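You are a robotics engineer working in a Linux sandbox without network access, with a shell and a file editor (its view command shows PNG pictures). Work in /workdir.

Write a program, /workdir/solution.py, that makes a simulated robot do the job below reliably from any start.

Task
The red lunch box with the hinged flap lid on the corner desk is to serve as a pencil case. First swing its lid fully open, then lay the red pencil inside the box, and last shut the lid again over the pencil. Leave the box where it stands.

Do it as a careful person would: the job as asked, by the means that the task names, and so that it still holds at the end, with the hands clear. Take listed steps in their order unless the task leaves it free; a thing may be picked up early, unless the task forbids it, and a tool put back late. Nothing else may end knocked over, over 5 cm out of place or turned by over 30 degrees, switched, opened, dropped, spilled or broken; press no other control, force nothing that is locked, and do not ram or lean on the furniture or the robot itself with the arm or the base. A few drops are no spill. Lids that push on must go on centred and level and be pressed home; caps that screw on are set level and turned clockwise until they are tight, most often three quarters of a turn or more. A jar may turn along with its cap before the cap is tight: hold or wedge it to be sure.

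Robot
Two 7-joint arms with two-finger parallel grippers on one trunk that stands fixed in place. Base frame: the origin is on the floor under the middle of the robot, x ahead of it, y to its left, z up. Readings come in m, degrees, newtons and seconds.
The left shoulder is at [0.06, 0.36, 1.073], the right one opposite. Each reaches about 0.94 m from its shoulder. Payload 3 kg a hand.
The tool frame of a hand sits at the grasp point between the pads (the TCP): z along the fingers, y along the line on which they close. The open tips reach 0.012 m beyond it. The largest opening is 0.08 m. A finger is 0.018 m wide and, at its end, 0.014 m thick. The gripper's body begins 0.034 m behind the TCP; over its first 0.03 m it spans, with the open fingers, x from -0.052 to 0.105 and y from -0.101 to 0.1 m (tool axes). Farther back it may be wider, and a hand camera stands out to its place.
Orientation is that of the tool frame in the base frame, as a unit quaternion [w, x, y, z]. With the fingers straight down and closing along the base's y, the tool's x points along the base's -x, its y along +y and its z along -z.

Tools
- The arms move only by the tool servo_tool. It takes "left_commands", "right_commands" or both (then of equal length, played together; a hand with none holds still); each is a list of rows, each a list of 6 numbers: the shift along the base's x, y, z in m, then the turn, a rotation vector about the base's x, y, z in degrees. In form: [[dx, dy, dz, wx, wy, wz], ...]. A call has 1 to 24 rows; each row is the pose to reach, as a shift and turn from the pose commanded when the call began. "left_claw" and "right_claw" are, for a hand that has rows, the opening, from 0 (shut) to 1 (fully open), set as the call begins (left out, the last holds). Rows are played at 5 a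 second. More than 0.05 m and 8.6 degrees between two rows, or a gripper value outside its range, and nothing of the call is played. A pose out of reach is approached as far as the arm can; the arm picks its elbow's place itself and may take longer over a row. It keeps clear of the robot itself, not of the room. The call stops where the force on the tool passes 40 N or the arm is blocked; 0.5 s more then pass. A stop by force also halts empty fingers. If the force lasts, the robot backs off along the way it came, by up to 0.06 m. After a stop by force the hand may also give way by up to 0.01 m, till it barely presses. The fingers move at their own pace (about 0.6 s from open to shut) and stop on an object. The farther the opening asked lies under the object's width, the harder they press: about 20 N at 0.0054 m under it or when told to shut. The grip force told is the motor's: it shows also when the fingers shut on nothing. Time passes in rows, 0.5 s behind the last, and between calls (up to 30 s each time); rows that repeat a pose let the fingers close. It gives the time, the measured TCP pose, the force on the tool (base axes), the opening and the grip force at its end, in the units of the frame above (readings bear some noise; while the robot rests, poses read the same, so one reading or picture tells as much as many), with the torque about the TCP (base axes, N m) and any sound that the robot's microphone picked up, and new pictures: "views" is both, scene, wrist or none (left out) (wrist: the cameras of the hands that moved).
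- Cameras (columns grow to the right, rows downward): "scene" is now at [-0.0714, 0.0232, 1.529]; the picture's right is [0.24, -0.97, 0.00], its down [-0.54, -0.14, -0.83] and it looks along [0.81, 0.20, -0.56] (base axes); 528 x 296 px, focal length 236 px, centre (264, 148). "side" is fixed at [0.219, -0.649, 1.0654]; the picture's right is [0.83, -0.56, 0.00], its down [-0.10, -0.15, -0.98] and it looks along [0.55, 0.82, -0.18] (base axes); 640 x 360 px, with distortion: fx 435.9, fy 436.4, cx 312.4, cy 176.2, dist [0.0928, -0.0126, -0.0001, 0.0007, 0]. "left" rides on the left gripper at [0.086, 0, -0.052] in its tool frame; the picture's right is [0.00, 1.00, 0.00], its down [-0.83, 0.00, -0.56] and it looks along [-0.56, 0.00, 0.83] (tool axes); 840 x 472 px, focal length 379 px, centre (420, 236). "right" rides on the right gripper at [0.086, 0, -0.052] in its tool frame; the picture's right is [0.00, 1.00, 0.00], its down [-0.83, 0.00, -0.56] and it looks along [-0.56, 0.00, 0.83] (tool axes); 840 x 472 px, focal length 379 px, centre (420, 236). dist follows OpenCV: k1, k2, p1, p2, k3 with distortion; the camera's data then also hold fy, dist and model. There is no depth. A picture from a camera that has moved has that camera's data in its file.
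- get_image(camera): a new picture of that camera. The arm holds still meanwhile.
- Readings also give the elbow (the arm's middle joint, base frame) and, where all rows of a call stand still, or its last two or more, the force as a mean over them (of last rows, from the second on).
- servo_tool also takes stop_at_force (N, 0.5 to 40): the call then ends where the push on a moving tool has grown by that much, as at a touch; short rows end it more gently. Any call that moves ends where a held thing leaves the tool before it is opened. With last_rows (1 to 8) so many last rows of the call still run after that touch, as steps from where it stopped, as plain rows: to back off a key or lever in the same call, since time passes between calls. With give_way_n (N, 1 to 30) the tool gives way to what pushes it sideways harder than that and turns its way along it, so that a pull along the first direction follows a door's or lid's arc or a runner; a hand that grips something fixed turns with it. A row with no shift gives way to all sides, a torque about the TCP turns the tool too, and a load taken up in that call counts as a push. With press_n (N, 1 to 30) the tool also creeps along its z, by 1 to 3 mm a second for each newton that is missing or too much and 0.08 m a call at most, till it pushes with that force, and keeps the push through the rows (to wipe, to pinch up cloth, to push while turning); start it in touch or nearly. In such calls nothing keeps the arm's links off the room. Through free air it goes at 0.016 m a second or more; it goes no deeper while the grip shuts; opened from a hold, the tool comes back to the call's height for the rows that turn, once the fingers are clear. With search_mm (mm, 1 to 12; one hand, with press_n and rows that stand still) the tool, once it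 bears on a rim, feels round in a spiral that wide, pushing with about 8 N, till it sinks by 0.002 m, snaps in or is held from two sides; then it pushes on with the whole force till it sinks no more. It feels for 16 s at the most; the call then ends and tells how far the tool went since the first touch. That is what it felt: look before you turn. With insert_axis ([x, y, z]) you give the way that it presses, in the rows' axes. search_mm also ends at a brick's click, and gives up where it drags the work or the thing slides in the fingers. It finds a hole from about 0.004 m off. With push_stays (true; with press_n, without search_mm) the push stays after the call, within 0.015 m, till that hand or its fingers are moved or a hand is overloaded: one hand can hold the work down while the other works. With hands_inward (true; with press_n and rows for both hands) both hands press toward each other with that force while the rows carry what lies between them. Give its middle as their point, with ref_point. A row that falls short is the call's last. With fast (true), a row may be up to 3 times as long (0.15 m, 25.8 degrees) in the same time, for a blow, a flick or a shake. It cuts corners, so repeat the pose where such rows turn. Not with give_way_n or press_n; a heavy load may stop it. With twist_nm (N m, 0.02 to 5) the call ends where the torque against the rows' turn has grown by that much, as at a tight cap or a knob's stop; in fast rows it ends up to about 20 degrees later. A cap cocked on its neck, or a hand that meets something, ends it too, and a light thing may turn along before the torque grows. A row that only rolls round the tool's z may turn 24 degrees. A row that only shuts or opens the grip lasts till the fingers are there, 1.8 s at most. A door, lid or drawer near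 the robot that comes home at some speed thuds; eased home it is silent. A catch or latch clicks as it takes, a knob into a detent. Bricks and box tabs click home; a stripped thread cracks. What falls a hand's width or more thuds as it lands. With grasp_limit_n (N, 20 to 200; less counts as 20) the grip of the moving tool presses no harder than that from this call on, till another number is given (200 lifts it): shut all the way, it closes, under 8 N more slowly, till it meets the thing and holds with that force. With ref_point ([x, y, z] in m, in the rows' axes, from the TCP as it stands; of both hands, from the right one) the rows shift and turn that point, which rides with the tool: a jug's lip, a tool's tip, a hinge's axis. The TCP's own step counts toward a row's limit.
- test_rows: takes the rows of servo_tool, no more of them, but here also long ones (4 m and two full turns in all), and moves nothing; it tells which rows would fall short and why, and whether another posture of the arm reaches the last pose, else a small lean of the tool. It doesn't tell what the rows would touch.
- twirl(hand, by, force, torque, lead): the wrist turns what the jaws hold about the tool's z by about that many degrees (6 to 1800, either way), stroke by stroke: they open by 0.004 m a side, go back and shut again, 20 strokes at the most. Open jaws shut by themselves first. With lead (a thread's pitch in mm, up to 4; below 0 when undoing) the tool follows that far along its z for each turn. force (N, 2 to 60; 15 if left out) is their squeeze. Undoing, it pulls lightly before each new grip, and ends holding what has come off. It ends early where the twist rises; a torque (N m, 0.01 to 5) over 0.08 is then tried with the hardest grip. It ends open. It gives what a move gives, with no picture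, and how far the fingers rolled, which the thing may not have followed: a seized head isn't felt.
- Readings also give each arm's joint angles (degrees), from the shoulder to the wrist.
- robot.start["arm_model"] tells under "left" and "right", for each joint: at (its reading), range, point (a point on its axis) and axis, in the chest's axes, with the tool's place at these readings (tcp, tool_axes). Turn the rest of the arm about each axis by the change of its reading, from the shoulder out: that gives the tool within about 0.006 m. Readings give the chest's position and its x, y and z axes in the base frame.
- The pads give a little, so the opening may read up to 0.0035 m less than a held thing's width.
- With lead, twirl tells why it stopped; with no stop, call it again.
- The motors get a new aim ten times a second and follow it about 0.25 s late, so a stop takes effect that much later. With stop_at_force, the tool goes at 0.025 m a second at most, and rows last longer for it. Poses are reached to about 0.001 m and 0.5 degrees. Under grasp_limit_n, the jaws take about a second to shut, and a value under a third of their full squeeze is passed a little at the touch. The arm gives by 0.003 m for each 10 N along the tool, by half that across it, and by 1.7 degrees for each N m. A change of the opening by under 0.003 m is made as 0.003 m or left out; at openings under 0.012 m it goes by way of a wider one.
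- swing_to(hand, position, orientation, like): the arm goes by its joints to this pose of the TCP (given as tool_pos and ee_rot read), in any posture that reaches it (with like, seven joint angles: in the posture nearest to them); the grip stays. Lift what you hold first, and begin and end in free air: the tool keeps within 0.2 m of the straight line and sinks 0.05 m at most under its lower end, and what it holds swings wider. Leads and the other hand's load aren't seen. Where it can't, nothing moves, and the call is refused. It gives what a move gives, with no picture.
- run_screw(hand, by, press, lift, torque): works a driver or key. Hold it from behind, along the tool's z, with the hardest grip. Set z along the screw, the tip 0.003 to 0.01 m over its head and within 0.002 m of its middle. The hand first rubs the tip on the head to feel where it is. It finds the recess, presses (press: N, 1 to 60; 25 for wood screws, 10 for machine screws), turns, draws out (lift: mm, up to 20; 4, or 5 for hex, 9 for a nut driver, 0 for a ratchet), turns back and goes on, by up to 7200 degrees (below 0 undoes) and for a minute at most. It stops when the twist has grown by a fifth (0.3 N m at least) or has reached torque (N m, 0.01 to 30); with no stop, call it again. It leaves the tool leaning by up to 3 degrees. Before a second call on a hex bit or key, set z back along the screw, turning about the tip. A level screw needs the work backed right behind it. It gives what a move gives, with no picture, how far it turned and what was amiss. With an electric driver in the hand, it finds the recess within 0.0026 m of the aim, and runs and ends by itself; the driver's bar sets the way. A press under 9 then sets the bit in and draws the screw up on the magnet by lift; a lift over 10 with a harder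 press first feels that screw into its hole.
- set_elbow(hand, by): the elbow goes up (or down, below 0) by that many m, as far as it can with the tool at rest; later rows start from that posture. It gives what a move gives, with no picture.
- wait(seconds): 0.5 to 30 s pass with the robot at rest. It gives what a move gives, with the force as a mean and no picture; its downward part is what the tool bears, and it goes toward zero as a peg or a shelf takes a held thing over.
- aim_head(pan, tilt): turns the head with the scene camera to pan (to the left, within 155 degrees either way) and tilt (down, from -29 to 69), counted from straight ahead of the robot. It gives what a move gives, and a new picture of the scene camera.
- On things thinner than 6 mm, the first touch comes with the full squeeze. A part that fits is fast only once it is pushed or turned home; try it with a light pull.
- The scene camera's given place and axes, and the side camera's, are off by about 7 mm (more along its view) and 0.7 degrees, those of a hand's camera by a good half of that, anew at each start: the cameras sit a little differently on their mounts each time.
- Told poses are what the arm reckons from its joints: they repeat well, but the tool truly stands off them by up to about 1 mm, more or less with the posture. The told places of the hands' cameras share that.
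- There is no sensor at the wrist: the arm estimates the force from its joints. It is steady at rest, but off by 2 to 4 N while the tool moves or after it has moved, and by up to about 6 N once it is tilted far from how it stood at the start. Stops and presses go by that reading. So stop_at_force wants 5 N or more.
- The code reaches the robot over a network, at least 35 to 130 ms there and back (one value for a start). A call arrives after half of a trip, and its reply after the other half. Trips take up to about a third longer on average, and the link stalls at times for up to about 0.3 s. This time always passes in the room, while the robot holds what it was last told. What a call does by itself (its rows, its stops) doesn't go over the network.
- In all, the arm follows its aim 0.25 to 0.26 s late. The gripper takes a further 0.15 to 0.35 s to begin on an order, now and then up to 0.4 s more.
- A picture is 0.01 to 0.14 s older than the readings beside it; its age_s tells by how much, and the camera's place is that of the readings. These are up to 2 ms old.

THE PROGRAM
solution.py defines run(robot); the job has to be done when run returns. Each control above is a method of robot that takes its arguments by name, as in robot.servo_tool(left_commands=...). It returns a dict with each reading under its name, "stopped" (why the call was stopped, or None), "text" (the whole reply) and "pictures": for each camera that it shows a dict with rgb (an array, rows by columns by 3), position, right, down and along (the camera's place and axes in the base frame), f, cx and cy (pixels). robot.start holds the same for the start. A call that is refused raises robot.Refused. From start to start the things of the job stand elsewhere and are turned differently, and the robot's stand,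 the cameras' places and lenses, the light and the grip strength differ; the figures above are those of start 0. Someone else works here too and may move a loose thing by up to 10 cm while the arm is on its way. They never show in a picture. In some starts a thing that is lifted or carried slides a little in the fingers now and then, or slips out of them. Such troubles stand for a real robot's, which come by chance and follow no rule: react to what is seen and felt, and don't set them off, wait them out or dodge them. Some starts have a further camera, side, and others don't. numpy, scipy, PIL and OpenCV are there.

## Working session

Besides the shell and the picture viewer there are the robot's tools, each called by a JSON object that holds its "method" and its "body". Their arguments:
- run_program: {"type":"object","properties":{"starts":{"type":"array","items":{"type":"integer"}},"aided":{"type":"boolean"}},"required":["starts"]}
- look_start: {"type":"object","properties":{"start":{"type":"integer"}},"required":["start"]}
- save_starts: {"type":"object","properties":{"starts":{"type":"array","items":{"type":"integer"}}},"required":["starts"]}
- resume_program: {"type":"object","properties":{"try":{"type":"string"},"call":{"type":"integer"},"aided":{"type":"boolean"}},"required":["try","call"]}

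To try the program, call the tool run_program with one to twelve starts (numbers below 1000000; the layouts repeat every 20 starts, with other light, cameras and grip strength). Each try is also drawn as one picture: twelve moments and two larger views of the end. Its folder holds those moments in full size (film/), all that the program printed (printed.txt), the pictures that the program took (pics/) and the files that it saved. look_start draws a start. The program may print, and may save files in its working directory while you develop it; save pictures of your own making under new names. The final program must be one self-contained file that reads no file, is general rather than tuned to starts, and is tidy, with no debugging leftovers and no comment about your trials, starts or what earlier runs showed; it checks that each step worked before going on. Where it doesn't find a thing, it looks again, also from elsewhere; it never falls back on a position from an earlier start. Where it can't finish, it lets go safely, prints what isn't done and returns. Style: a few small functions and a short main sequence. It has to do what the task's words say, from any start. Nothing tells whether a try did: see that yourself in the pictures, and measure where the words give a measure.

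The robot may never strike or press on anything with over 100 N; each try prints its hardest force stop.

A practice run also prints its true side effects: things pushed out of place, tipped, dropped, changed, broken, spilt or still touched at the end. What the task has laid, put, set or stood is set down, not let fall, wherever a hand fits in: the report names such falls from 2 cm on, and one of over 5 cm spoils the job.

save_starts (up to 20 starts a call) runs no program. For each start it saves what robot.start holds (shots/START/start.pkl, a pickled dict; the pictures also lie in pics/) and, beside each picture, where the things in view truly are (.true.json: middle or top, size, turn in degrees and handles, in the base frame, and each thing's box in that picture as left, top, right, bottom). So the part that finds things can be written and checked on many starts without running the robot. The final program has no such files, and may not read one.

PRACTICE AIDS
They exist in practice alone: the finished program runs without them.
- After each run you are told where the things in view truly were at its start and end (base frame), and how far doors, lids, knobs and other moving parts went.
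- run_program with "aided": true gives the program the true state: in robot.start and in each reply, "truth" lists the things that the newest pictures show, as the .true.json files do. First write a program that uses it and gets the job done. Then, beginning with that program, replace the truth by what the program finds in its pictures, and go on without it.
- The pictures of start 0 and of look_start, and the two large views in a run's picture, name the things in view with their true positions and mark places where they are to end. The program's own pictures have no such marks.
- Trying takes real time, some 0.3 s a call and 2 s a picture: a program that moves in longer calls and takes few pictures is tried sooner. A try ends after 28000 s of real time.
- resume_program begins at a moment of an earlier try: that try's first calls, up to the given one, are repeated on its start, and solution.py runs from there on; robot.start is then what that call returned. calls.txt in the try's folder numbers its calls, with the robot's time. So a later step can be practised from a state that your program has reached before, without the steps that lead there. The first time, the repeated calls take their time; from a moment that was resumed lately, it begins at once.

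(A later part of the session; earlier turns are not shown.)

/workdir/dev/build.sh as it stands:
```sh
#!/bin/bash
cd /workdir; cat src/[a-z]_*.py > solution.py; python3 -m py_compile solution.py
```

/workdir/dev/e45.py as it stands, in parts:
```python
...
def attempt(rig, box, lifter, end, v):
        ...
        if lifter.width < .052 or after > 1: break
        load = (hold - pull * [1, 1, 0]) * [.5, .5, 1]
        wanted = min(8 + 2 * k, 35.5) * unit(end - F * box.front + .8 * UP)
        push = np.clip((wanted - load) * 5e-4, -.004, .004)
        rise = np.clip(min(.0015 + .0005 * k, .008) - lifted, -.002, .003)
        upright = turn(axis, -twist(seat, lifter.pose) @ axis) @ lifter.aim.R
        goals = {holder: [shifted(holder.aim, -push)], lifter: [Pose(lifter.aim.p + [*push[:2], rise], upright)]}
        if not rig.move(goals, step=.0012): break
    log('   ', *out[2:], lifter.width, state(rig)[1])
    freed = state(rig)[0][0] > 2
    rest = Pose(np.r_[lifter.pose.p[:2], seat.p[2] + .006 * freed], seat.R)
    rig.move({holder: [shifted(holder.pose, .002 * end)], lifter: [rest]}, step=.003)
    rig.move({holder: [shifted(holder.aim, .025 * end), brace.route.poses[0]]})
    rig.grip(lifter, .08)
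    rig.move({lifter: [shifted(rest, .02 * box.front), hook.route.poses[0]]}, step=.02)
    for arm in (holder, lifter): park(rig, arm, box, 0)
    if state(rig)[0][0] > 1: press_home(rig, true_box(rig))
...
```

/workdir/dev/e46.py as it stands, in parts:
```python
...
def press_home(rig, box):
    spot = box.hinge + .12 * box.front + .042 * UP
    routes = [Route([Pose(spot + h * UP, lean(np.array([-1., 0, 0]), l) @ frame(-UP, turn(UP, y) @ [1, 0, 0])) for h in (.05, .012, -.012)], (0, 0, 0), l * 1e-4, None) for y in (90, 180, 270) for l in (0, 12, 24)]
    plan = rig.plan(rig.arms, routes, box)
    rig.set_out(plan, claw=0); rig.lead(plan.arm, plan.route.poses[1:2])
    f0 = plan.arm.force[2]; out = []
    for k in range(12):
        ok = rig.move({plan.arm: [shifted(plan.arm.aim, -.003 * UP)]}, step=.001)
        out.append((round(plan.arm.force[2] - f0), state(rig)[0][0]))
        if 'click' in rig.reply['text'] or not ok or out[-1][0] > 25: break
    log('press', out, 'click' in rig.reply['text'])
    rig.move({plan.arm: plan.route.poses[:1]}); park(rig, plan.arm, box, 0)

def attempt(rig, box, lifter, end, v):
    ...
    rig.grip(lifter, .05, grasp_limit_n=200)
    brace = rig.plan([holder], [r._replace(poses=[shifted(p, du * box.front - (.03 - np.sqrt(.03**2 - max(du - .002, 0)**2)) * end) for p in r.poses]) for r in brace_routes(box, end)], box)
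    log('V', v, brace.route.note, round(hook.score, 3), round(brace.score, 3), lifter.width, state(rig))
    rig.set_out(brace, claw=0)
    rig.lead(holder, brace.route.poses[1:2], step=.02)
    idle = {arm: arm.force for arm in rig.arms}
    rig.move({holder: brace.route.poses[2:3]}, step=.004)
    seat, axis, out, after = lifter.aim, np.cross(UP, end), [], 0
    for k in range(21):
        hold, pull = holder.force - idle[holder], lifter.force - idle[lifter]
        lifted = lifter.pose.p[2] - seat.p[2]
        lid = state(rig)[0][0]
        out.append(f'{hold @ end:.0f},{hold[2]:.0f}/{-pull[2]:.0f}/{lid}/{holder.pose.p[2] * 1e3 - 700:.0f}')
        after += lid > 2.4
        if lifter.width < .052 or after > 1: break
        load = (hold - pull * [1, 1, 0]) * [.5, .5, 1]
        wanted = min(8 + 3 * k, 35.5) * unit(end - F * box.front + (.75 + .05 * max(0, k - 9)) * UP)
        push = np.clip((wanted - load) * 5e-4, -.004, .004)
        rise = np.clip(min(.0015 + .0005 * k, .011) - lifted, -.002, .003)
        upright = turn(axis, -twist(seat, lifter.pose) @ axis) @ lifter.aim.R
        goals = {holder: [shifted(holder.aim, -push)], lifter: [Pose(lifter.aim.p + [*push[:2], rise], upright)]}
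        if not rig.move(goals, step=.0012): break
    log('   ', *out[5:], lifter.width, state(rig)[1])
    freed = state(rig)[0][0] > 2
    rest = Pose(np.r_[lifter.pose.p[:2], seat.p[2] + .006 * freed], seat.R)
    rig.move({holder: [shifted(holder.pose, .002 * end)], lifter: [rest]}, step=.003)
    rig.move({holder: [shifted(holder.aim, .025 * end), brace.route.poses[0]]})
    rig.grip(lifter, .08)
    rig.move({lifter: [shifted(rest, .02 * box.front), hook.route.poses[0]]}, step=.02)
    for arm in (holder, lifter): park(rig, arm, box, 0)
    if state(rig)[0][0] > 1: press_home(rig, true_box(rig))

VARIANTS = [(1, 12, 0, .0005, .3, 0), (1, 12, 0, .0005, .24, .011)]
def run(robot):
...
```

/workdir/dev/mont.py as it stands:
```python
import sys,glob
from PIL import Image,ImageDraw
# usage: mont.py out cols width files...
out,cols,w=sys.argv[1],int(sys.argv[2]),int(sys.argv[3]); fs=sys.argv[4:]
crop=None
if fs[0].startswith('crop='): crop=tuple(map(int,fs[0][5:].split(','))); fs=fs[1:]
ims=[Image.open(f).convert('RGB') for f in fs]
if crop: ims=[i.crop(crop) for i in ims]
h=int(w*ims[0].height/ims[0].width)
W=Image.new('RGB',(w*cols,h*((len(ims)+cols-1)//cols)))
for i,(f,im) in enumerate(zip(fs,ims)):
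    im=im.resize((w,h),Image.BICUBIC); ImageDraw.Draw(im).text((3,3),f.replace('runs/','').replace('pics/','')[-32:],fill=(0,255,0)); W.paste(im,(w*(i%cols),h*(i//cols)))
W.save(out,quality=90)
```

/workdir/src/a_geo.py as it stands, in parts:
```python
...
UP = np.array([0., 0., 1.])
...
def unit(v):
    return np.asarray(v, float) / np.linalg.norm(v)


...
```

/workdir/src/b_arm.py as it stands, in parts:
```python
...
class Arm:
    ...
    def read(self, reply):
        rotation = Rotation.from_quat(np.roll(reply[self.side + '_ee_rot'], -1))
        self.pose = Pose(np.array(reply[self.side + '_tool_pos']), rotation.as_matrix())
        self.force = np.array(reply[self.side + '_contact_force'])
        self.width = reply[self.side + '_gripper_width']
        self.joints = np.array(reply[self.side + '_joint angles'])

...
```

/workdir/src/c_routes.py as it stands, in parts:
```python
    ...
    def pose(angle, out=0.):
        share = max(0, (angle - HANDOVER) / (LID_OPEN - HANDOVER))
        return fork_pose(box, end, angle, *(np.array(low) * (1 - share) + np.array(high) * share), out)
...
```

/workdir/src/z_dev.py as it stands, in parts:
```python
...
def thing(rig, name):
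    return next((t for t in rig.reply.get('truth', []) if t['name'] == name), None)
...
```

```bash
cd /workdir; for d in runs/061*; do echo == $d; grep -v park $d/log.txt | cut -c1-330 | sed 's/(the readings.*//'; done
```

```text
== runs/061_start1
   test 0.001 (46, 20, 20) left hand would fall short: row 5, 6, 7, 8 (row 5: the arm would meet the other arm; short by 0.005 m and 1.0 degrees; another posture of the arm reac
V (1, 12, 0, 0.0005, 0.3, 0) (48, 40, 0) 0.007 -0.001 0.0584 ((-0.0, [0.874, -0.031, 0.777]), (-7.0, 1))
   !! stopped in row 2 (left hand): the force on the tool passed its limit at 40 N 
    0.0544 (-10.0, 5)
   test -0.01 (36, 15, 20) left hand would fall short: row 6, 7, 8 (row 6: the arm would meet the other arm; short by 0.108 m and 18.0 degrees; no clear posture reaches the last
   test -0.011 (46, 20, 10) left hand would fall short: row 6, 7, 8 (row 6: the arm would meet the other arm; short by 0.122 m and 16.0 degrees; no clear posture reaches the last
   test -0.014 (48, 40, 10) left hand would fall short: row 6, 7, 8 (row 6: the arm would meet the other arm; short by 0.143 m and 18.0 degrees; another posture of the arm reache
   test -0.015 (38, 30, 10) left hand would fall short: row 6, 7, 8 (row 6: the arm would meet the other arm; short by 0.122 m and 17.0 degrees; no clear posture reaches the last
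   test -0.015 (38, 30, 20) left hand would fall short: row 6, 7, 8 (row 6: the arm would meet the other arm; short by 0.129 m and 19.0 degrees; another posture of the arm reache
   test -0.015 (46, 20, 20) left hand would fall short: row 6, 7, 8 (row 6: the arm would meet the other arm; short by 0.126 m and 15.0 degrees; another posture of the arm reache
   test -0.016 (48, 40, 20) left hand would fall short: row 5, 6, 7, 8 (row 5: the arm would meet the other arm; short by 0.02 m and 2.0 degrees; another posture of the arm reach
   test -0.019 (40, 45, 10) left hand would fall short: row 5, 6, 7, 8 (row 5: the arm would meet the other arm; short by 0.005 m and 1.0 degrees; no clear posture reaches the la
   test -0.02 (40, 45, 0) left hand would fall short: row 5, 6, 7, 8 (row 5: the arm would meet the other arm; short by 0.012 m and 1.0 degrees; no clear posture reaches the la
   test -0.02 (40, 45, 20) left hand would fall short: row 5, 6, 7, 8 (row 5: the arm would meet the other arm; short by 0.014 m and 1.0 degrees; another posture of the arm reac
FAILED no hand finds a way there
end ((-0.0, [0.868, -0.025, 0.778]), (-8.0, 2))
== runs/061_start11
V (1, 12, 0, 0.0005, 0.3, 0) (38, 30, 20) 0.007 -0.006 0.0604 ((-0.0, [0.672, -0.047, 0.775]), (5.0, 0))
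   !! stopped in row 2 (left hand): the force on the tool passed its limit at 40 N 
    15,11/11/0.1/67 18,13/12/0.1/67 19,13/12/0.1/66 22,16/12/0.1/65 24,18/12/0.1/64 0.0597 (4.0, 3)
   test -0.031 (46, 20, 10) left hand would fall short: row 5, 6, 7, 8 (row 5: the arm would meet the other arm; short by 0.019 m and 3.0 degrees; no clear posture reaches the la
   test -0.034 (48, 40, 10) left hand would fall short: row 5, 6, 7, 8 (row 5: the arm would meet the other arm; short by 0.066 m and 10.0 degrees; another posture of the arm rea
   test -0.038 (46, 20, 20) left hand would fall short: row 5, 6, 7, 8 (row 5: the arm would meet the other arm; short by 0.057 m and 7.0 degrees; another posture of the arm reac
   test -0.039 (46, 20, 0) left hand would fall short: row 5, 6, 7, 8 (row 5: the arm would meet the other arm; short by 0.024 m and 3.0 degrees; no clear posture reaches the la
   test -0.039 (36, 15, 20) left hand would fall short: row 5, 6, 7, 8 (row 5: the arm would meet the other arm; short by 0.019 m and 2.0 degrees; no clear posture reaches the la
   test -0.04 (48, 40, 0) left hand would fall short: row 5, 6, 7, 8 (row 5: the arm would meet the other arm; short by 0.062 m and 9.0 degrees; no clear posture reaches the la
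   test -0.04 (48, 40, 20) left hand would fall short: row 5, 6, 7, 8 (row 5: the arm would meet the other arm; short by 0.079 m and 9.0 degrees; another posture of the arm reac
   test -0.042 (38, 30, 20) left hand would fall short: row 5, 6, 7, 8 (row 5: the arm would meet the other arm; short by 0.07 m and 8.0 degrees; another posture of the arm reach
   test -0.043 (40, 45, 20) left hand would fall short: row 5, 6, 7, 8 (row 5: the arm would meet the other arm; short by 0.083 m and 9.0 degrees; another posture of the arm reac
   test -0.043 (38, 30, 10) left hand would fall short: row 5, 6, 7, 8 (row 5: the arm would meet the other arm; short by 0.053 m and 6.0 degrees; no clear posture reaches the la
FAILED no hand finds a way there
end ((-0.0, [0.666, -0.05, 0.775]), (4.0, 0))
== runs/061_start17
V (1, 12, 0, 0.0005, 0.3, 0) (36, 15, 20) -0.003 0.004 0.0568 ((-0.0, [0.843, -0.094, 0.78]), (-177.0, 3))
   !! None ['left hand out of reach, approached as far as the arm can: row 3 (row 3: the arm is stretched; short by 0.003 m and 0.0 degrees)']
    15,10/13/0.0/65 17,12/12/0.0/64 19,14/14/0.0/64 20,17/16/0.0/63 23,19/15/0.0/63 31,20/18/0.1/62 24,20/17/0.0/62 23,21/18/0.0/61 29,22/18/0.1/60 21,23/18/0.0/61 29,24/21/0.1/60 0.0578 (-174.0, 5)
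   !! stopped in row 3 (left hand): the held thing left the tool; the commanded pose is now the measured one []
V (1, 12, 0, 0.0005, 0.24, 0.011) (36, 15, 20) -0.013 0.009 0.0564 ((-0.0, [0.864, -0.114, 0.78]), (-166.0, 3))
   !! stopped in row 3 (left hand): the held thing left the tool; the commanded pose is now the measured one []
    17,9/9/-0.0/64 0.0485 (-155.0, 0)
end ((-0.0, [0.875, -0.11, 0.775]), None)
== runs/061_start27
V (1, 12, 0, 0.0005, 0.3, 0) (48, 40, 0) 0.007 0.002 0.0591 ((-0.0, [0.709, -0.162, 0.775]), (175.0, 0))
    16,12/12/0.1/66 19,14/12/0.1/66 20,15/12/0.1/66 23,16/13/0.1/66 26,18/13/0.1/65 30,20/14/0.2/64 20,1/1/2.9/62 13,7/2/4.3/59 0.0576 (177.0, 0)
   !! stopped in row 4 (left hand): the force on the tool passed its limit at 40 N 
press [(2, 2.5), (5, 2.3), (9, 2.1), (13, 1.8), (4, -0.0)] True
V (1, 12, 0, 0.0005, 0.24, 0.011) (48, 40, 0) 0.007 0.003 0.058 ((-0.0, [0.723, -0.157, 0.775]), (179.0, 1))
    18,9/9/-0.0/55 20,13/14/0.0/54 22,16/19/0.0/54 24,19/22/0.0/54 26,21/26/0.1/55 28,22/26/0.1/56 27,22/27/0.1/57 28,23/26/0.1/57 23,23/27/0.1/57 25,24/27/0.1/57 25,25/28/0.1/57 24,25/28/0.1/57 23,26/29/0.1/57 23,27/30/0.1/57 23,28/31/0.1/57 19,28/30/0.1/57 0.0565 (-179.0, 5)
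end ((-0.0, [0.711, -0.158, 0.775]), None)
== runs/061_start31
V (1, 12, 0, 0.0005, 0.3, 0) (40, 45, 20) 0.007 -0.004 0.0581 ((-0.0, [0.672, -0.047, 0.778]), (4.0, 2))
    16,9/10/0.0/67 18,11/12/0.0/66 21,15/14/0.0/66 23,15/14/0.1/66 26,16/14/0.1/65 29,19/17/0.1/65 28,21/18/0.1/65 27,22/19/0.1/65 27,24/21/0.1/65 26,25/23/0.1/65 26,25/24/0.1/66 25,25/24/0.2/66 23,26/23/0.2/66 23,25/23/0.2/66 25,26/25/0.2/65 22,27/25/0.2/65 0.0573 (1.0, 5)
   !! stopped in row 8 (right hand): the held thing left the tool; the commanded pose is now the measured one []
   !! stopped in row 1 (right hand): the held thing left the tool; the commanded pose is now the measured one []
V (1, 12, 0, 0.0005, 0.24, 0.011) (46, 20, 10) 0.008 0.002 0.0581 ((-0.0, [0.696, -0.031, 0.777]), (-10.0, 1))
    15,8/11/0.0/55 18,11/14/0.0/55 20,16/19/0.1/55 22,18/21/0.1/56 26,18/21/0.1/55 27,18/20/0.1/55 28,21/23/0.1/54 25,22/25/0.1/54 26,23/26/0.1/54 24,24/28/0.1/54 24,25/30/0.1/55 25,27/31/0.1/56 23,27/32/0.1/56 21,26/31/0.1/56 23,27/32/0.1/56 21,28/33/0.1/56 0.0566 (-13.0, 5)
end ((-0.0, [0.689, -0.03, 0.775]), None)
== runs/061_start4
V (1, 12, 0, 0.0005, 0.3, 0) (36, 15, 0) 0.008 0.014 0.0593 ((-0.0, [0.86, -0.177, 0.776]), (-78.0, 1))
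    16,10/12/0.1/69 18,12/13/0.1/69 22,13/14/0.1/69 25,11/1/5.7/64 25,14/1/5.0/64 0.0589 (-79.0, 0)
   !! stopped in row 4 (right hand): the force on the tool passed its limit at 40 N 
press [(0, 2.6), (1, 2.6), (4, 2.3), (7, 2.1), (11, 1.8), (4, -0.0)] True
V (1, 12, 0, 0.0005, 0.24, 0.011) (38, 30, 0) 0.008 0.008 0.0589 ((-0.0, [0.866, -0.169, 0.776]), (-79.0, 1))
    14,9/10/0.0/60 18,13/13/0.0/60 20,14/16/0.0/61 23,17/21/0.1/61 26,19/22/0.1/61 26,20/24/0.1/62 28,22/24/0.1/62 27,23/26/0.1/62 27,24/28/0.1/62 26,24/27/0.1/62 26,24/28/0.1/62 24,26/28/0.1/62 24,27/30/0.1/63 24,27/30/0.1/63 23,27/31/0.1/63 22,28/32/0.1/63 0.0574 (-82.0, 6)
end ((-0.0, [0.873, -0.16, 0.775]), None)
```

```bash
cd /workdir; tail -22 runs/061_start4/calls.txt | tr '\n' ';'; echo; sed -n 25,45p runs/061_start31/calls.txt | tr '\n' ';'
cat > solution.py <<'E'
import numpy as np
def run(robot):
    for c in ('left', 'right', 'side'):
        try: robot.get_image(camera=c)
        except Exception as e: print(e)
    s = robot.start
    for k in s:
        if 'pos' in k or 'rot' in k or 'force' in k or 'torque' in k: print(k, s[k])
    print([t for t in s.get('truth', []) if 'lunch' in t['name']])
E
```

```text
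62 110.6 s servo_tool;63 111.7 s servo_tool;64 112.7 s servo_tool;65 113.6 s servo_tool;66 114.6 s servo_tool;67 115.3 s servo_tool;68 116.1 s servo_tool;69 116.8 s servo_tool;70 117.8 s servo_tool;71 118.5 s servo_tool;72 119.5 s servo_tool;73 120.2 s servo_tool;74 121.0 s servo_tool;75 124.4 s servo_tool;76 125.8 s servo_tool;77 127.5 s servo_tool;78 129.5 s servo_tool;79 129.6 s test_rows;80 134.9 s servo_tool;81 136.1 s servo_tool;82 136.2 s test_rows;83 141.5 s servo_tool;
25 41.4 s servo_tool;26 42.4 s servo_tool;27 43.5 s servo_tool;28 44.5 s servo_tool;29 45.5 s servo_tool;30 46.4 s servo_tool;31 47.2 s servo_tool;32 48.1 s servo_tool;33 49.1 s servo_tool;34 50.0 s servo_tool;35 52.5 s servo_tool;36 53.2 s servo_tool;37 55.0 s servo_tool;38 57.1 s servo_tool;39 57.3 s test_rows;40 62.8 s servo_tool;41 64.7 s servo_tool;42 64.9 s test_rows;43 70.3 s servo_tool;44 70.5 s test_rows;45 75.8 s servo_tool;
```

{"method": "resume_program", "body": {"try": "runs/061_start4", "call": 72, "aided": true}}

```text
start 4: the program ran to its end; ended at 120 s after 3 calls; force stops 1, the hardest at 40 N; side effects: lunch box is still touched; lunch box lid is still touched; picture: runs/062_start4/film.png
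truly, at the start (base frame, m): lunch box lid middle [0.786, -0.193, 0.797], turned to -0.0 degrees (shut 0.0, open 105.0); pencil middle [0.761, 0.075, 0.734], turned 92.0 degrees; circuit sketch middle [0.707, 0.064, 0.73], its own corners [[0.599, 0.082, 0.73], [0.681, -0.042, 0.73], [0.814, 0.046, 0.73], [0.733, 0.17, 0.731]], 100% lying open; memory card box middle [0.819, 0.231, 0.741], turned 20.0 degrees
truly, at the end (base frame, m): lunch box lid middle [0.803, -0.179, 0.804], turned to 0.1 degrees (shut 0.0, open 105.0); timing sketch middle [0.763, -0.167, 0.73], its own corners [[0.743, -0.32, 0.73], [0.892, -0.25, 0.73], [0.783, -0.015, 0.73], [0.633, -0.084, 0.731]], 100% lying open; lunch box middle [0.801, -0.178, 0.759], turned -81.0 degrees; circuit sketch middle [0.707, 0.064, 0.73], its own corners [[0.599, 0.082, 0.73], [0.681, -0.042, 0.73], [0.814, 0.046, 0.73], [0.733, 0.17, 0.731]], 100% lying open; test wire middle [0.934, 0.084, 0.731]; mug cover middle [0.965, 0.079, 0.834], turned 0.0 degrees; fleece wrap middle [0.87, -0.561, 0.79], its own corners [[1.167, -0.641, 0.765], [0.685, -0.287, 0.658], [0.789, -0.547, 0.42], [1.068, -0.683, 0.594]], 17% lying open
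truly, parts that move: lunch box lid turns from 0 (shut) to 105 (open) degrees: -0 at the start, -0 to 5.7 on the way, 0.1 at the end
left_tool_pos [0.7227, -0.0836, 0.7631]
left_ee_rot [0.343, 0.869, 0.354, -0.039]
left_contact_force [1.5, 23.1, 23.9]
left_wrist_torque [-1.06, -0.6, 0.76]
left_finger_force 25.1
right_tool_pos [0.7255, -0.1989, 0.7871]
right_ee_rot [0.0, -0.1, 0.989, -0.105]
right_contact_force [-2.2, -23.8, -27.3]
right_wrist_torque [-2.8, 0.15, -0.14]
right_finger_force 35.2
chest position [0.0001, 0.0, 1.0731]
[{'name': 'lunch box lid', 'centre': [0.802, -0.178, 0.804], 'handles': [[0.733, -0.189, 0.795]], 'moves': 'turns', 'axis': [-0.15, 0.99, 0.01], 'pivot': [0.873, -0.167, 0.775], 'now': 0.1, 'shut_open': [0.0, 105.0]}, {'name': 'lunch box', 'centre': [0.8, -0.178, 0.759], 'size': [0.21, 0.138, 0.043], 'yaw': -81.0, 'tilt': 6, 'foot_top_z': [0.729, 0.788]}]
```

{"method": "resume_program", "body": {"try": "runs/061_start31", "call": 33, "aided": true}}

```text
start 31: the program ran to its end; ended at 50 s after 3 calls; force stops 0; side effects: lunch box is still touched; lunch box lid is still touched; picture: runs/063_start31/film.png
truly, at the start (base frame, m): lunch box lid middle [0.677, -0.123, 0.797], turned to -0.0 degrees (shut 0.0, open 105.0); pencil middle [0.76, 0.134, 0.734], turned 123.0 degrees; circuit sketch middle [0.657, 0.114, 0.73], its own corners [[0.549, 0.132, 0.73], [0.631, 0.008, 0.73], [0.764, 0.096, 0.73], [0.683, 0.22, 0.73]], 100% lying open; memory card box middle [0.769, 0.281, 0.741], turned 20.0 degrees; lunch box middle [0.677, -0.12, 0.752], turned 6.0 degrees; coaster middle [0.769, 0.281, 0.732], turned 0.0 degrees
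truly, at the end (base frame, m): lunch box lid middle [0.675, -0.122, 0.804], turned to 0.2 degrees (shut 0.0, open 105.0); pencil middle [0.76, 0.134, 0.734], turned 123.0 degrees; lunch box middle [0.675, -0.124, 0.758], turned 1.0 degrees; timing sketch middle [0.713, -0.12, 0.73], its own corners [[0.691, -0.273, 0.73], [0.842, -0.204, 0.73], [0.734, 0.032, 0.73], [0.584, -0.036, 0.731]], 100% lying open; pen middle [0.921, -0.25, 0.734], turned 0.0 degrees; circuit sketch middle [0.657, 0.114, 0.73], its own corners [[0.549, 0.132, 0.73], [0.631, 0.008, 0.73], [0.764, 0.096, 0.73], [0.683, 0.22, 0.73]], 100% lying open; fleece wrap middle [0.82, -0.511, 0.79], its own corners [[1.117, -0.591, 0.765], [0.635, -0.237, 0.658], [0.739, -0.499, 0.42], [1.018, -0.633, 0.594]], 17% lying open; test wire middle [0.884, 0.134, 0.731]; mug middle [0.897, 0.132, 0.773], turned 170.0 degrees; mug cover middle [0.915, 0.129, 0.834], turned 0.0 degrees; office chair seat middle [0.965, -0.426, 0.556], turned to -0.0 degrees (shut 0.0, open 360.0)
truly, parts that move: lunch box lid turns from 0 (shut) to 105 (open) degrees: -0 at the start, -0 to 0.2 on the way, 0.2 at the end; office chair seat turns from 0 (shut) to 360 (open) degrees: -0 at the start, -0 to -0 on the way, -0 at the end
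left_tool_pos [0.5628, -0.1774, 0.7653]
left_ee_rot [0.392, 0.231, 0.89, 0.014]
left_contact_force [-23.7, 5.2, 26.5]
left_wrist_torque [0.7, -1.13, 1.63]
left_finger_force 21.0
right_tool_pos [0.684, -0.2011, 0.787]
right_ee_rot [-0.078, 0.728, -0.678, 0.071]
right_contact_force [20.1, -2.9, -19.9]
right_wrist_torque [-0.33, -3.1, -1.45]
right_finger_force 41.1
chest position [-0.0001, -0.0, 1.073]
[{'name': 'lunch box lid', 'centre': [0.675, -0.122, 0.804], 'handles': [[0.676, -0.193, 0.794]], 'moves': 'turns', 'axis': [-1.0, -0.01, 0.01], 'pivot': [0.674, -0.051, 0.775], 'now': 0.2, 'shut_open': [0.0, 105.0]}, {'name': 'lunch box', 'centre': [0.675, -0.124, 0.758], 'size': [0.21, 0.138, 0.043], 'yaw': 1.0, 'tilt': 5, 'foot_top_z': [0.729, 0.787]}]
```

```bash
cd /workdir; ls runs/062*/pics runs/063*/pics; rm -f dev/m.jpg; python3 dev/mont.py dev/m.jpg 2 800 runs/062*/pics/*left.png runs/062*/pics/*right.png runs/063*/pics/*left.png runs/063*/pics/*right.png
```

```text
runs/062_start4/pics:
092_left.json
092_left.png
093_right.json
093_right.png
094_side.json
094_side.png

runs/063_start31/pics:
043_left.json
043_left.png
044_right.json
044_right.png
045_side.json
045_side.png
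```

```bash
cd /workdir; rm -f dev/m.jpg; python3 dev/mont.py dev/m.jpg 2 800 runs/062*/pics/*left.png runs/062*/pics/*side.png runs/063*/pics/*left.png runs/063*/pics/*side.png
```

```text
(no output)
```

View /workdir/dev/m.jpg

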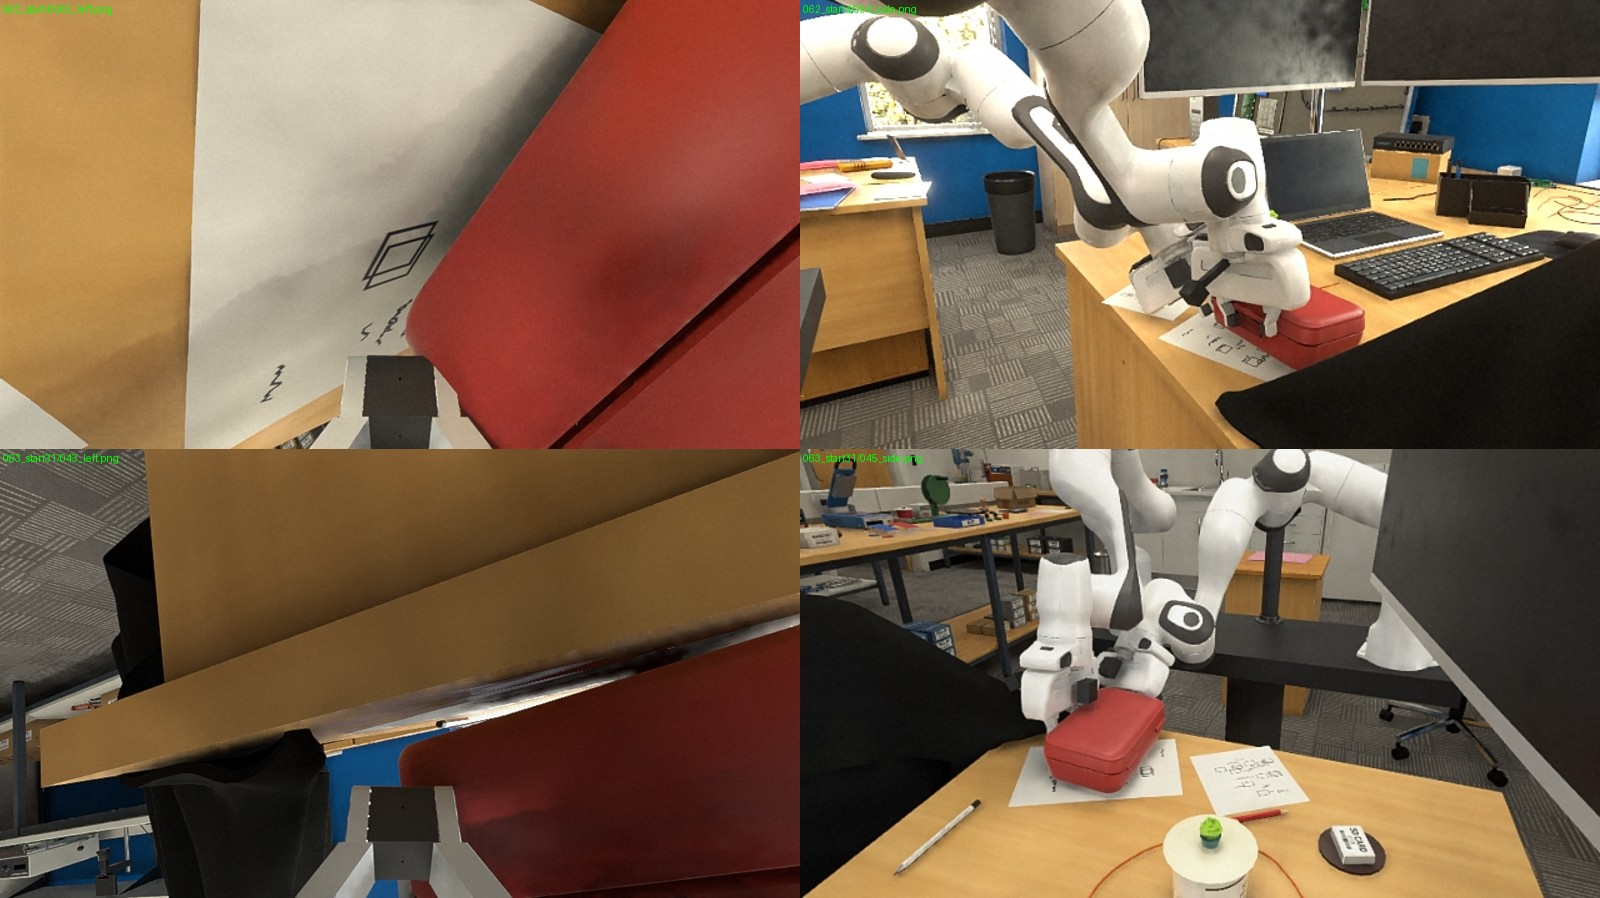

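```bash
cd /workdir; python3 - <<'E'
s=open('dev/e46.py').read()
s=s.replace("for k in range(21):","for k in range(12):")
s=s.replace("min(8 + 3 * k, 35.5) * unit(end - F * box.front + (.75 + .05 * max(0, k - 9)) * UP)","min(9 + 7 * k, 36) * unit(end - F * box.front + .72 * UP)")
s=s.replace("min(.0015 + .0005 * k, .011)","min(.001 + .0004 * k + .001 * max(0, k - 5), .011)").replace("*out[5:]","*out[2:]")
s=s.replace("/{holder.pose.p[2] * 1e3 - 700:.0f}')","/{holder.pose.p[2] * 1e3 - 700:.0f}/{thing(rig, \"lunch box lid\")[\"handles\"][0][2] * 1e3 - 781:.0f}')")
s=s.replace("VARIANTS = [(1, 12, 0, .0005, .3, 0), (1, 12, 0, .0005, .24, .011)]","VARIANTS = [(4, 12, 0, .0005, .3, 0)]")
open('dev/e47.py','w').write(s)
E
bash dev/build.sh; cat dev/e47.py >> solution.py
```

```text
(no output)
```

{"method": "run_program", "body": {"starts": [51,71,91,21,41,37,57,47], "aided": true}}

```text
start 51: the program ran to its end; ended at 63 s after 35 calls; force stops 0; side effects: none; picture: runs/064_start51/film.png
truly, at the start (base frame, m): lunch box lid middle [0.677, -0.123, 0.797], turned to -0.0 degrees (shut 0.0, open 105.0); pencil middle [0.76, 0.134, 0.734], turned 123.0 degrees; lunch box middle [0.677, -0.12, 0.752], turned 6.0 degrees; circuit sketch middle [0.657, 0.114, 0.73], its own corners [[0.549, 0.132, 0.73], [0.631, 0.008, 0.73], [0.764, 0.096, 0.73], [0.683, 0.22, 0.73]], 100% lying open; memory card box middle [0.769, 0.281, 0.741], turned 20.0 degrees; coaster middle [0.769, 0.281, 0.732], turned 0.0 degrees; timing sketch middle [0.712, -0.118, 0.73], its own corners [[0.691, -0.271, 0.73], [0.841, -0.202, 0.73], [0.732, 0.034, 0.73], [0.583, -0.035, 0.731]], 100% lying open; mug cover middle [0.915, 0.129, 0.834], turned 0.0 degrees
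truly, at the end (base frame, m): lunch box lid middle [0.67, -0.126, 0.797], turned to -0.0 degrees (shut 0.0, open 105.0); pencil middle [0.76, 0.134, 0.734], turned 123.0 degrees; lunch box middle [0.669, -0.123, 0.752], turned 5.0 degrees
truly, parts that move: lunch box lid turns from 0 (shut) to 105 (open) degrees: -0 at the start, -0 to 1.2 on the way, -0 at the end; office chair seat turns from 0 (shut) to 360 (open) degrees: -0 at the start, -0 to -0 on the way, -0 at the end
end ((-0.0, [0.663, -0.053, 0.775]), (5.0, 0))

start 71: the program ran to its end; ended at 79 s after 40 calls; force stops 1, the hardest at 40 N; side effects: none; picture: runs/064_start71/film.png
truly, at the start (base frame, m): lunch box lid middle [0.677, -0.123, 0.797], turned to -0.0 degrees (shut 0.0, open 105.0); pencil middle [0.76, 0.134, 0.734], turned 123.0 degrees; circuit sketch middle [0.657, 0.114, 0.73], its own corners [[0.549, 0.132, 0.73], [0.631, 0.008, 0.73], [0.764, 0.096, 0.73], [0.683, 0.22, 0.73]], 100% lying open; memory card box middle [0.769, 0.281, 0.741], turned 20.0 degrees; mug cover middle [0.915, 0.129, 0.834], turned 0.0 degrees; coaster middle [0.769, 0.281, 0.732], turned 0.0 degrees
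truly, at the end (base frame, m): lunch box lid middle [0.682, -0.123, 0.797], turned to -0.0 degrees (shut 0.0, open 105.0); pencil middle [0.76, 0.134, 0.734], turned 123.0 degrees
truly, parts that move: lunch box lid turns from 0 (shut) to 105 (open) degrees: -0 at the start, -0 to 3.9 on the way, -0 at the end; office chair seat turns from 0 (shut) to 360 (open) degrees: -0 at the start, -0 to -0 on the way, -0 at the end
end ((-0.0, [0.675, -0.05, 0.775]), None)

start 91: the program ran to its end; ended at 70 s after 37 calls; force stops 1, the hardest at 40 N; side effects: none; picture: runs/064_start91/film.png
truly, at the start (base frame, m): lunch box lid middle [0.677, -0.123, 0.797], turned to -0.0 degrees (shut 0.0, open 105.0); pencil middle [0.76, 0.134, 0.734], turned 123.0 degrees; circuit sketch middle [0.657, 0.114, 0.73], its own corners [[0.549, 0.132, 0.73], [0.631, 0.008, 0.73], [0.764, 0.096, 0.73], [0.683, 0.22, 0.73]], 100% lying open; fleece wrap middle [0.82, -0.511, 0.79], its own corners [[1.117, -0.591, 0.765], [0.635, -0.237, 0.658], [0.739, -0.497, 0.42], [1.018, -0.633, 0.594]], 17% lying open; lunch box middle [0.677, -0.12, 0.752], turned 6.0 degrees; timing sketch middle [0.712, -0.118, 0.73], its own corners [[0.691, -0.271, 0.73], [0.841, -0.202, 0.73], [0.732, 0.034, 0.73], [0.583, -0.035, 0.731]], 100% lying open
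truly, at the end (base frame, m): lunch box lid middle [0.675, -0.124, 0.797], turned to -0.0 degrees (shut 0.0, open 105.0); pencil middle [0.76, 0.134, 0.734], turned 123.0 degrees; circuit sketch middle [0.657, 0.114, 0.73], its own corners [[0.549, 0.132, 0.73], [0.631, 0.008, 0.73], [0.764, 0.096, 0.73], [0.683, 0.22, 0.73]], 100% lying open
truly, parts that move: lunch box lid turns from 0 (shut) to 105 (open) degrees: -0 at the start, -0 to 3.6 on the way, -0 at the end; office chair seat turns from 0 (shut) to 360 (open) degrees: -0 at the start, -0 to -0 on the way, -0 at the end
end ((-0.0, [0.669, -0.051, 0.775]), None)

start 21: the program ran to its end; ended at 73 s after 39 calls; force stops 1, the hardest at 42 N; side effects: none; picture: runs/064_start21/film.png
truly, at the start (base frame, m): lunch box lid middle [0.865, -0.106, 0.797], turned to -0.0 degrees (shut 0.0, open 105.0); pencil middle [0.752, 0.128, 0.734], turned -142.0 degrees; circuit sketch middle [0.757, 0.114, 0.73], its own corners [[0.649, 0.132, 0.731], [0.731, 0.008, 0.73], [0.864, 0.096, 0.73], [0.783, 0.22, 0.731]], 100% lying open; memory card box middle [0.869, 0.281, 0.741], turned 20.0 degrees; coaster middle [0.869, 0.281, 0.732], turned 0.0 degrees
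truly, at the end (base frame, m): lunch box lid middle [0.86, -0.106, 0.797], turned to -0.0 degrees (shut 0.0, open 105.0); pencil middle [0.752, 0.128, 0.734], turned -142.0 degrees
truly, parts that move: lunch box lid turns from 0 (shut) to 105 (open) degrees: -0 at the start, -0 to 4.2 on the way, -0 at the end; office chair seat turns from 0 (shut) to 360 (open) degrees: -0 at the start, -0 to -0 on the way, -0 at the end
end ((-0.0, [0.869, -0.033, 0.775]), None)

start 41: the program ran to its end; ended at 52 s after 24 calls; force stops 1, the hardest at 40 N; side effects: none; picture: runs/064_start41/film.png
truly, at the start (base frame, m): lunch box lid middle [0.865, -0.106, 0.797], turned to -0.0 degrees (shut 0.0, open 105.0); pencil middle [0.752, 0.128, 0.734], turned -142.0 degrees; circuit sketch middle [0.757, 0.114, 0.73], its own corners [[0.649, 0.132, 0.731], [0.731, 0.008, 0.73], [0.864, 0.096, 0.73], [0.783, 0.22, 0.731]], 100% lying open; memory card box middle [0.869, 0.281, 0.741], turned 20.0 degrees; coaster middle [0.869, 0.281, 0.732], turned 0.0 degrees; mug cover middle [1.015, 0.129, 0.834], turned 0.0 degrees
truly, at the end (base frame, m): lunch box lid middle [0.862, -0.101, 0.797], turned to -0.0 degrees (shut 0.0, open 105.0); pencil middle [0.752, 0.128, 0.734], turned -142.0 degrees
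truly, parts that move: lunch box lid turns from 0 (shut) to 105 (open) degrees: -0 at the start, -0 to -0 on the way, -0 at the end; office chair seat turns from 0 (shut) to 360 (open) degrees: -0 at the start, -0 to -0 on the way, -0 at the end
end ((-0.0, [0.87, -0.028, 0.775]), None)

start 37: the program ran to its end; ended at 90 s after 50 calls; force stops 1, the hardest at 40 N; side effects: none; picture: runs/064_start37/film.png
truly, at the start (base frame, m): lunch box lid middle [0.837, -0.017, 0.797], turned to -0.0 degrees (shut 0.0, open 105.0); pencil middle [0.678, 0.291, 0.734], turned 18.0 degrees; circuit sketch middle [0.707, 0.214, 0.73], its own corners [[0.599, 0.232, 0.73], [0.681, 0.108, 0.73], [0.814, 0.196, 0.73], [0.733, 0.32, 0.73]], 100% lying open; timing sketch middle [0.762, -0.018, 0.73], its own corners [[0.741, -0.171, 0.73], [0.891, -0.102, 0.73], [0.782, 0.134, 0.73], [0.633, 0.065, 0.731]], 100% lying open
truly, at the end (base frame, m): lunch box lid middle [0.84, -0.016, 0.797], turned to -0.0 degrees (shut 0.0, open 105.0); pencil middle [0.678, 0.291, 0.734], turned 18.0 degrees
truly, parts that move: lunch box lid turns from 0 (shut) to 105 (open) degrees: -0 at the start, -0 to 2.6 on the way, -0 at the end
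end ((-0.0, [0.85, -0.089, 0.775]), None)

start 57: the program ran to its end; ended at 81 s after 43 calls; force stops 2, the hardest at 47 N; side effects: none; picture: runs/064_start57/film.png
truly, at the start (base frame, m): lunch box lid middle [0.837, -0.017, 0.797], turned to -0.0 degrees (shut 0.0, open 105.0); pencil middle [0.678, 0.291, 0.734], turned 18.0 degrees; timing sketch middle [0.762, -0.018, 0.73], its own corners [[0.741, -0.171, 0.73], [0.891, -0.102, 0.73], [0.782, 0.134, 0.73], [0.633, 0.065, 0.731]], 100% lying open; lunch box middle [0.837, -0.02, 0.752], turned -179.0 degrees
truly, at the end (base frame, m): lunch box lid middle [0.837, -0.023, 0.797], turned to -0.0 degrees (shut 0.0, open 105.0); pencil middle [0.678, 0.291, 0.734], turned 18.0 degrees
truly, parts that move: lunch box lid turns from 0 (shut) to 105 (open) degrees: -0 at the start, -0 to 3.3 on the way, -0 at the end
end ((-0.0, [0.839, -0.096, 0.775]), None)

start 47: the program ran to its end; ended at 9 s after 5 calls; force stops 0; side effects: none; picture: runs/064_start47/film.png
truly, at the start (base frame, m): lunch box lid middle [0.715, -0.085, 0.797], turned to -0.0 degrees (shut 0.0, open 105.0); pencil middle [0.77, 0.171, 0.734], turned 103.0 degrees; circuit sketch middle [0.707, 0.164, 0.73], its own corners [[0.599, 0.182, 0.73], [0.681, 0.058, 0.73], [0.814, 0.146, 0.73], [0.733, 0.27, 0.731]], 100% lying open; memory card box middle [0.819, 0.331, 0.741], turned 20.0 degrees; coaster middle [0.819, 0.331, 0.732], turned 0.0 degrees
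truly, at the end (base frame, m): lunch box lid middle [0.715, -0.085, 0.797], turned to -0.0 degrees (shut 0.0, open 105.0); pencil middle [0.77, 0.171, 0.734], turned 103.0 degrees
truly, parts that move: lunch box lid turns from 0 (shut) to 105 (open) degrees: -0 at the start, -0 to -0 on the way, -0 at the end
FAILED no hand finds a way there
end ((-0.0, [0.707, -0.159, 0.775]), None)
```

```bash
cd /workdir; for d in runs/064*; do echo == $d; grep -v "park\|test" $d/log.txt | cut -c1-330 | sed 's/(the readings.*//'; done
```

```text
== runs/064_start21
V (4, 12, 0, 0.0005, 0.3, 0) (48, 40, 0) 0.008 0.002 0.0591 ((-0.0, [0.874, -0.031, 0.776]), (-7.0, 1))
   !! stopped in row 5 (left hand): the force on the tool passed its limit at 42 N 
    16,7/5/0.1/63/2 19,11/8/0.1/61/3 23,12/5/4.2/59/11 0.0562 (-8.0, 1)
press [(0, 2.6), (1, 2.4), (5, 2.1), (7, 1.8), (10, 1.6), (10, -0.0)] True
end ((-0.0, [0.869, -0.033, 0.775]), None)
== runs/064_start37
V (4, 12, 0, 0.0005, 0.3, 0) (36, 15, 20) 0.004 0.006 0.0587 ((-0.0, [0.842, -0.094, 0.777]), (-178.0, 2))
    14,5/6/-0.0/66/4 22,10/5/0.0/63/4 25,14/12/0.1/62/4 23,19/14/0.1/62/5 31,18/19/0.5/60/8 25,18/17/0.2/60/7 29,21/20/0.4/60/8 29,21/21/0.5/60/9 28,22/21/0.8/60/11 25,21/22/0.9/61/12 0.0587 (-173.0, 4)
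   !! stopped in row 9 (left hand): the held thing left the tool; the commanded pose is now the measured one []
   !! stopped in row 3 (left hand): the force on the tool passed its limit at 40 N 
press [(0, 2.6), (2, 2.4), (5, 2.0), (2, -0.0), (7, -0.0), (10, -0.0), (14, -0.0), (4, -0.0)] False
end ((-0.0, [0.85, -0.089, 0.775]), None)
== runs/064_start41
V (4, 12, 0, 0.0005, 0.3, 0) (48, 40, 0) 0.008 0.003 0.0581 ((-0.0, [0.874, -0.03, 0.776]), (-7.0, 1))
   !! stopped in row 5 (left hand): the force on the tool passed its limit at 40 N 
    0.055 (-8.0, 3)
end ((-0.0, [0.87, -0.028, 0.775]), None)
== runs/064_start47
FAILED no hand finds a way there
end ((-0.0, [0.707, -0.159, 0.775]), None)
== runs/064_start51
V (4, 12, 0, 0.0005, 0.3, 0) (38, 30, 20) 0.008 -0.002 0.0586 ((-0.0, [0.671, -0.048, 0.776]), (5.0, 1))
    12,8/3/0.1/68/3 19,8/6/0.1/67/4 25,14/10/0.1/65/4 31,21/19/0.6/65/5 27,20/19/0.8/65/6 29,20/20/1.0/66/7 30,21/22/1.1/66/8 29,20/23/1.1/66/8 29,23/24/1.2/67/10 29,22/27/1.2/67/11 0.0586 (4.0, 4)
end ((-0.0, [0.663, -0.053, 0.775]), (5.0, 0))
== runs/064_start57
V (4, 12, 0, 0.0005, 0.3, 0) (36, 15, 20) 0.003 0.003 0.0581 ((-0.0, [0.84, -0.092, 0.777]), (-178.0, 2))
   !! stopped in row 4 (right hand): the force on the tool passed its limit at 47 N 
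    15,6/4/0.0/64/2 18,11/8/0.1/63/2 26,14/13/0.2/62/4 24,17/15/1.1/62/6 30,19/13/2.4/61/9 21,17/6/2.3/61/9 0.0568 (-176.0, 1)
   !! stopped in row 4 (left hand): the force on the tool passed its limit at 40 N 
press [(1, 2.6), (5, 2.3), (6, 2.1), (11, 1.8), (2, -0.0)] False
end ((-0.0, [0.839, -0.096, 0.775]), None)
== runs/064_start71
V (4, 12, 0, 0.0005, 0.3, 0) (46, 20, 20) 0.008 -0.0 0.0589 ((-0.0, [0.671, -0.047, 0.776]), (4.0, 1))
    13,7/4/0.1/64/2 19,10/5/0.1/62/3 24,10/5/3.9/58/9 32,15/3/3.8/57/9 0.0581 (4.0, 0)
   !! stopped in row 4 (right hand): the force on the tool passed its limit at 40 N 
press [(0, 2.6), (2, 2.5), (6, 2.0), (9, 1.7), (9, -0.0), (4, -0.0)] False
end ((-0.0, [0.675, -0.05, 0.775]), None)
== runs/064_start91
V (4, 12, 0, 0.0005, 0.3, 0) (38, 30, 20) 0.008 0.0 0.0601 ((0.0, [0.67, -0.048, 0.775]), (5.0, 0))
    14,8/3/0.1/69/1 18,11/5/0.7/67/2 22,15/-1/3.6/66/9 29,19/-1/3.1/66/8 0.0601 (5.0, 0)
   !! stopped in row 4 (right hand): the force on the tool passed its limit at 40 N 
press [(0, 2.6), (0, 2.6), (4, 2.2), (7, 1.9), (3, -0.0)] False
end ((-0.0, [0.669, -0.051, 0.775]), None)
```

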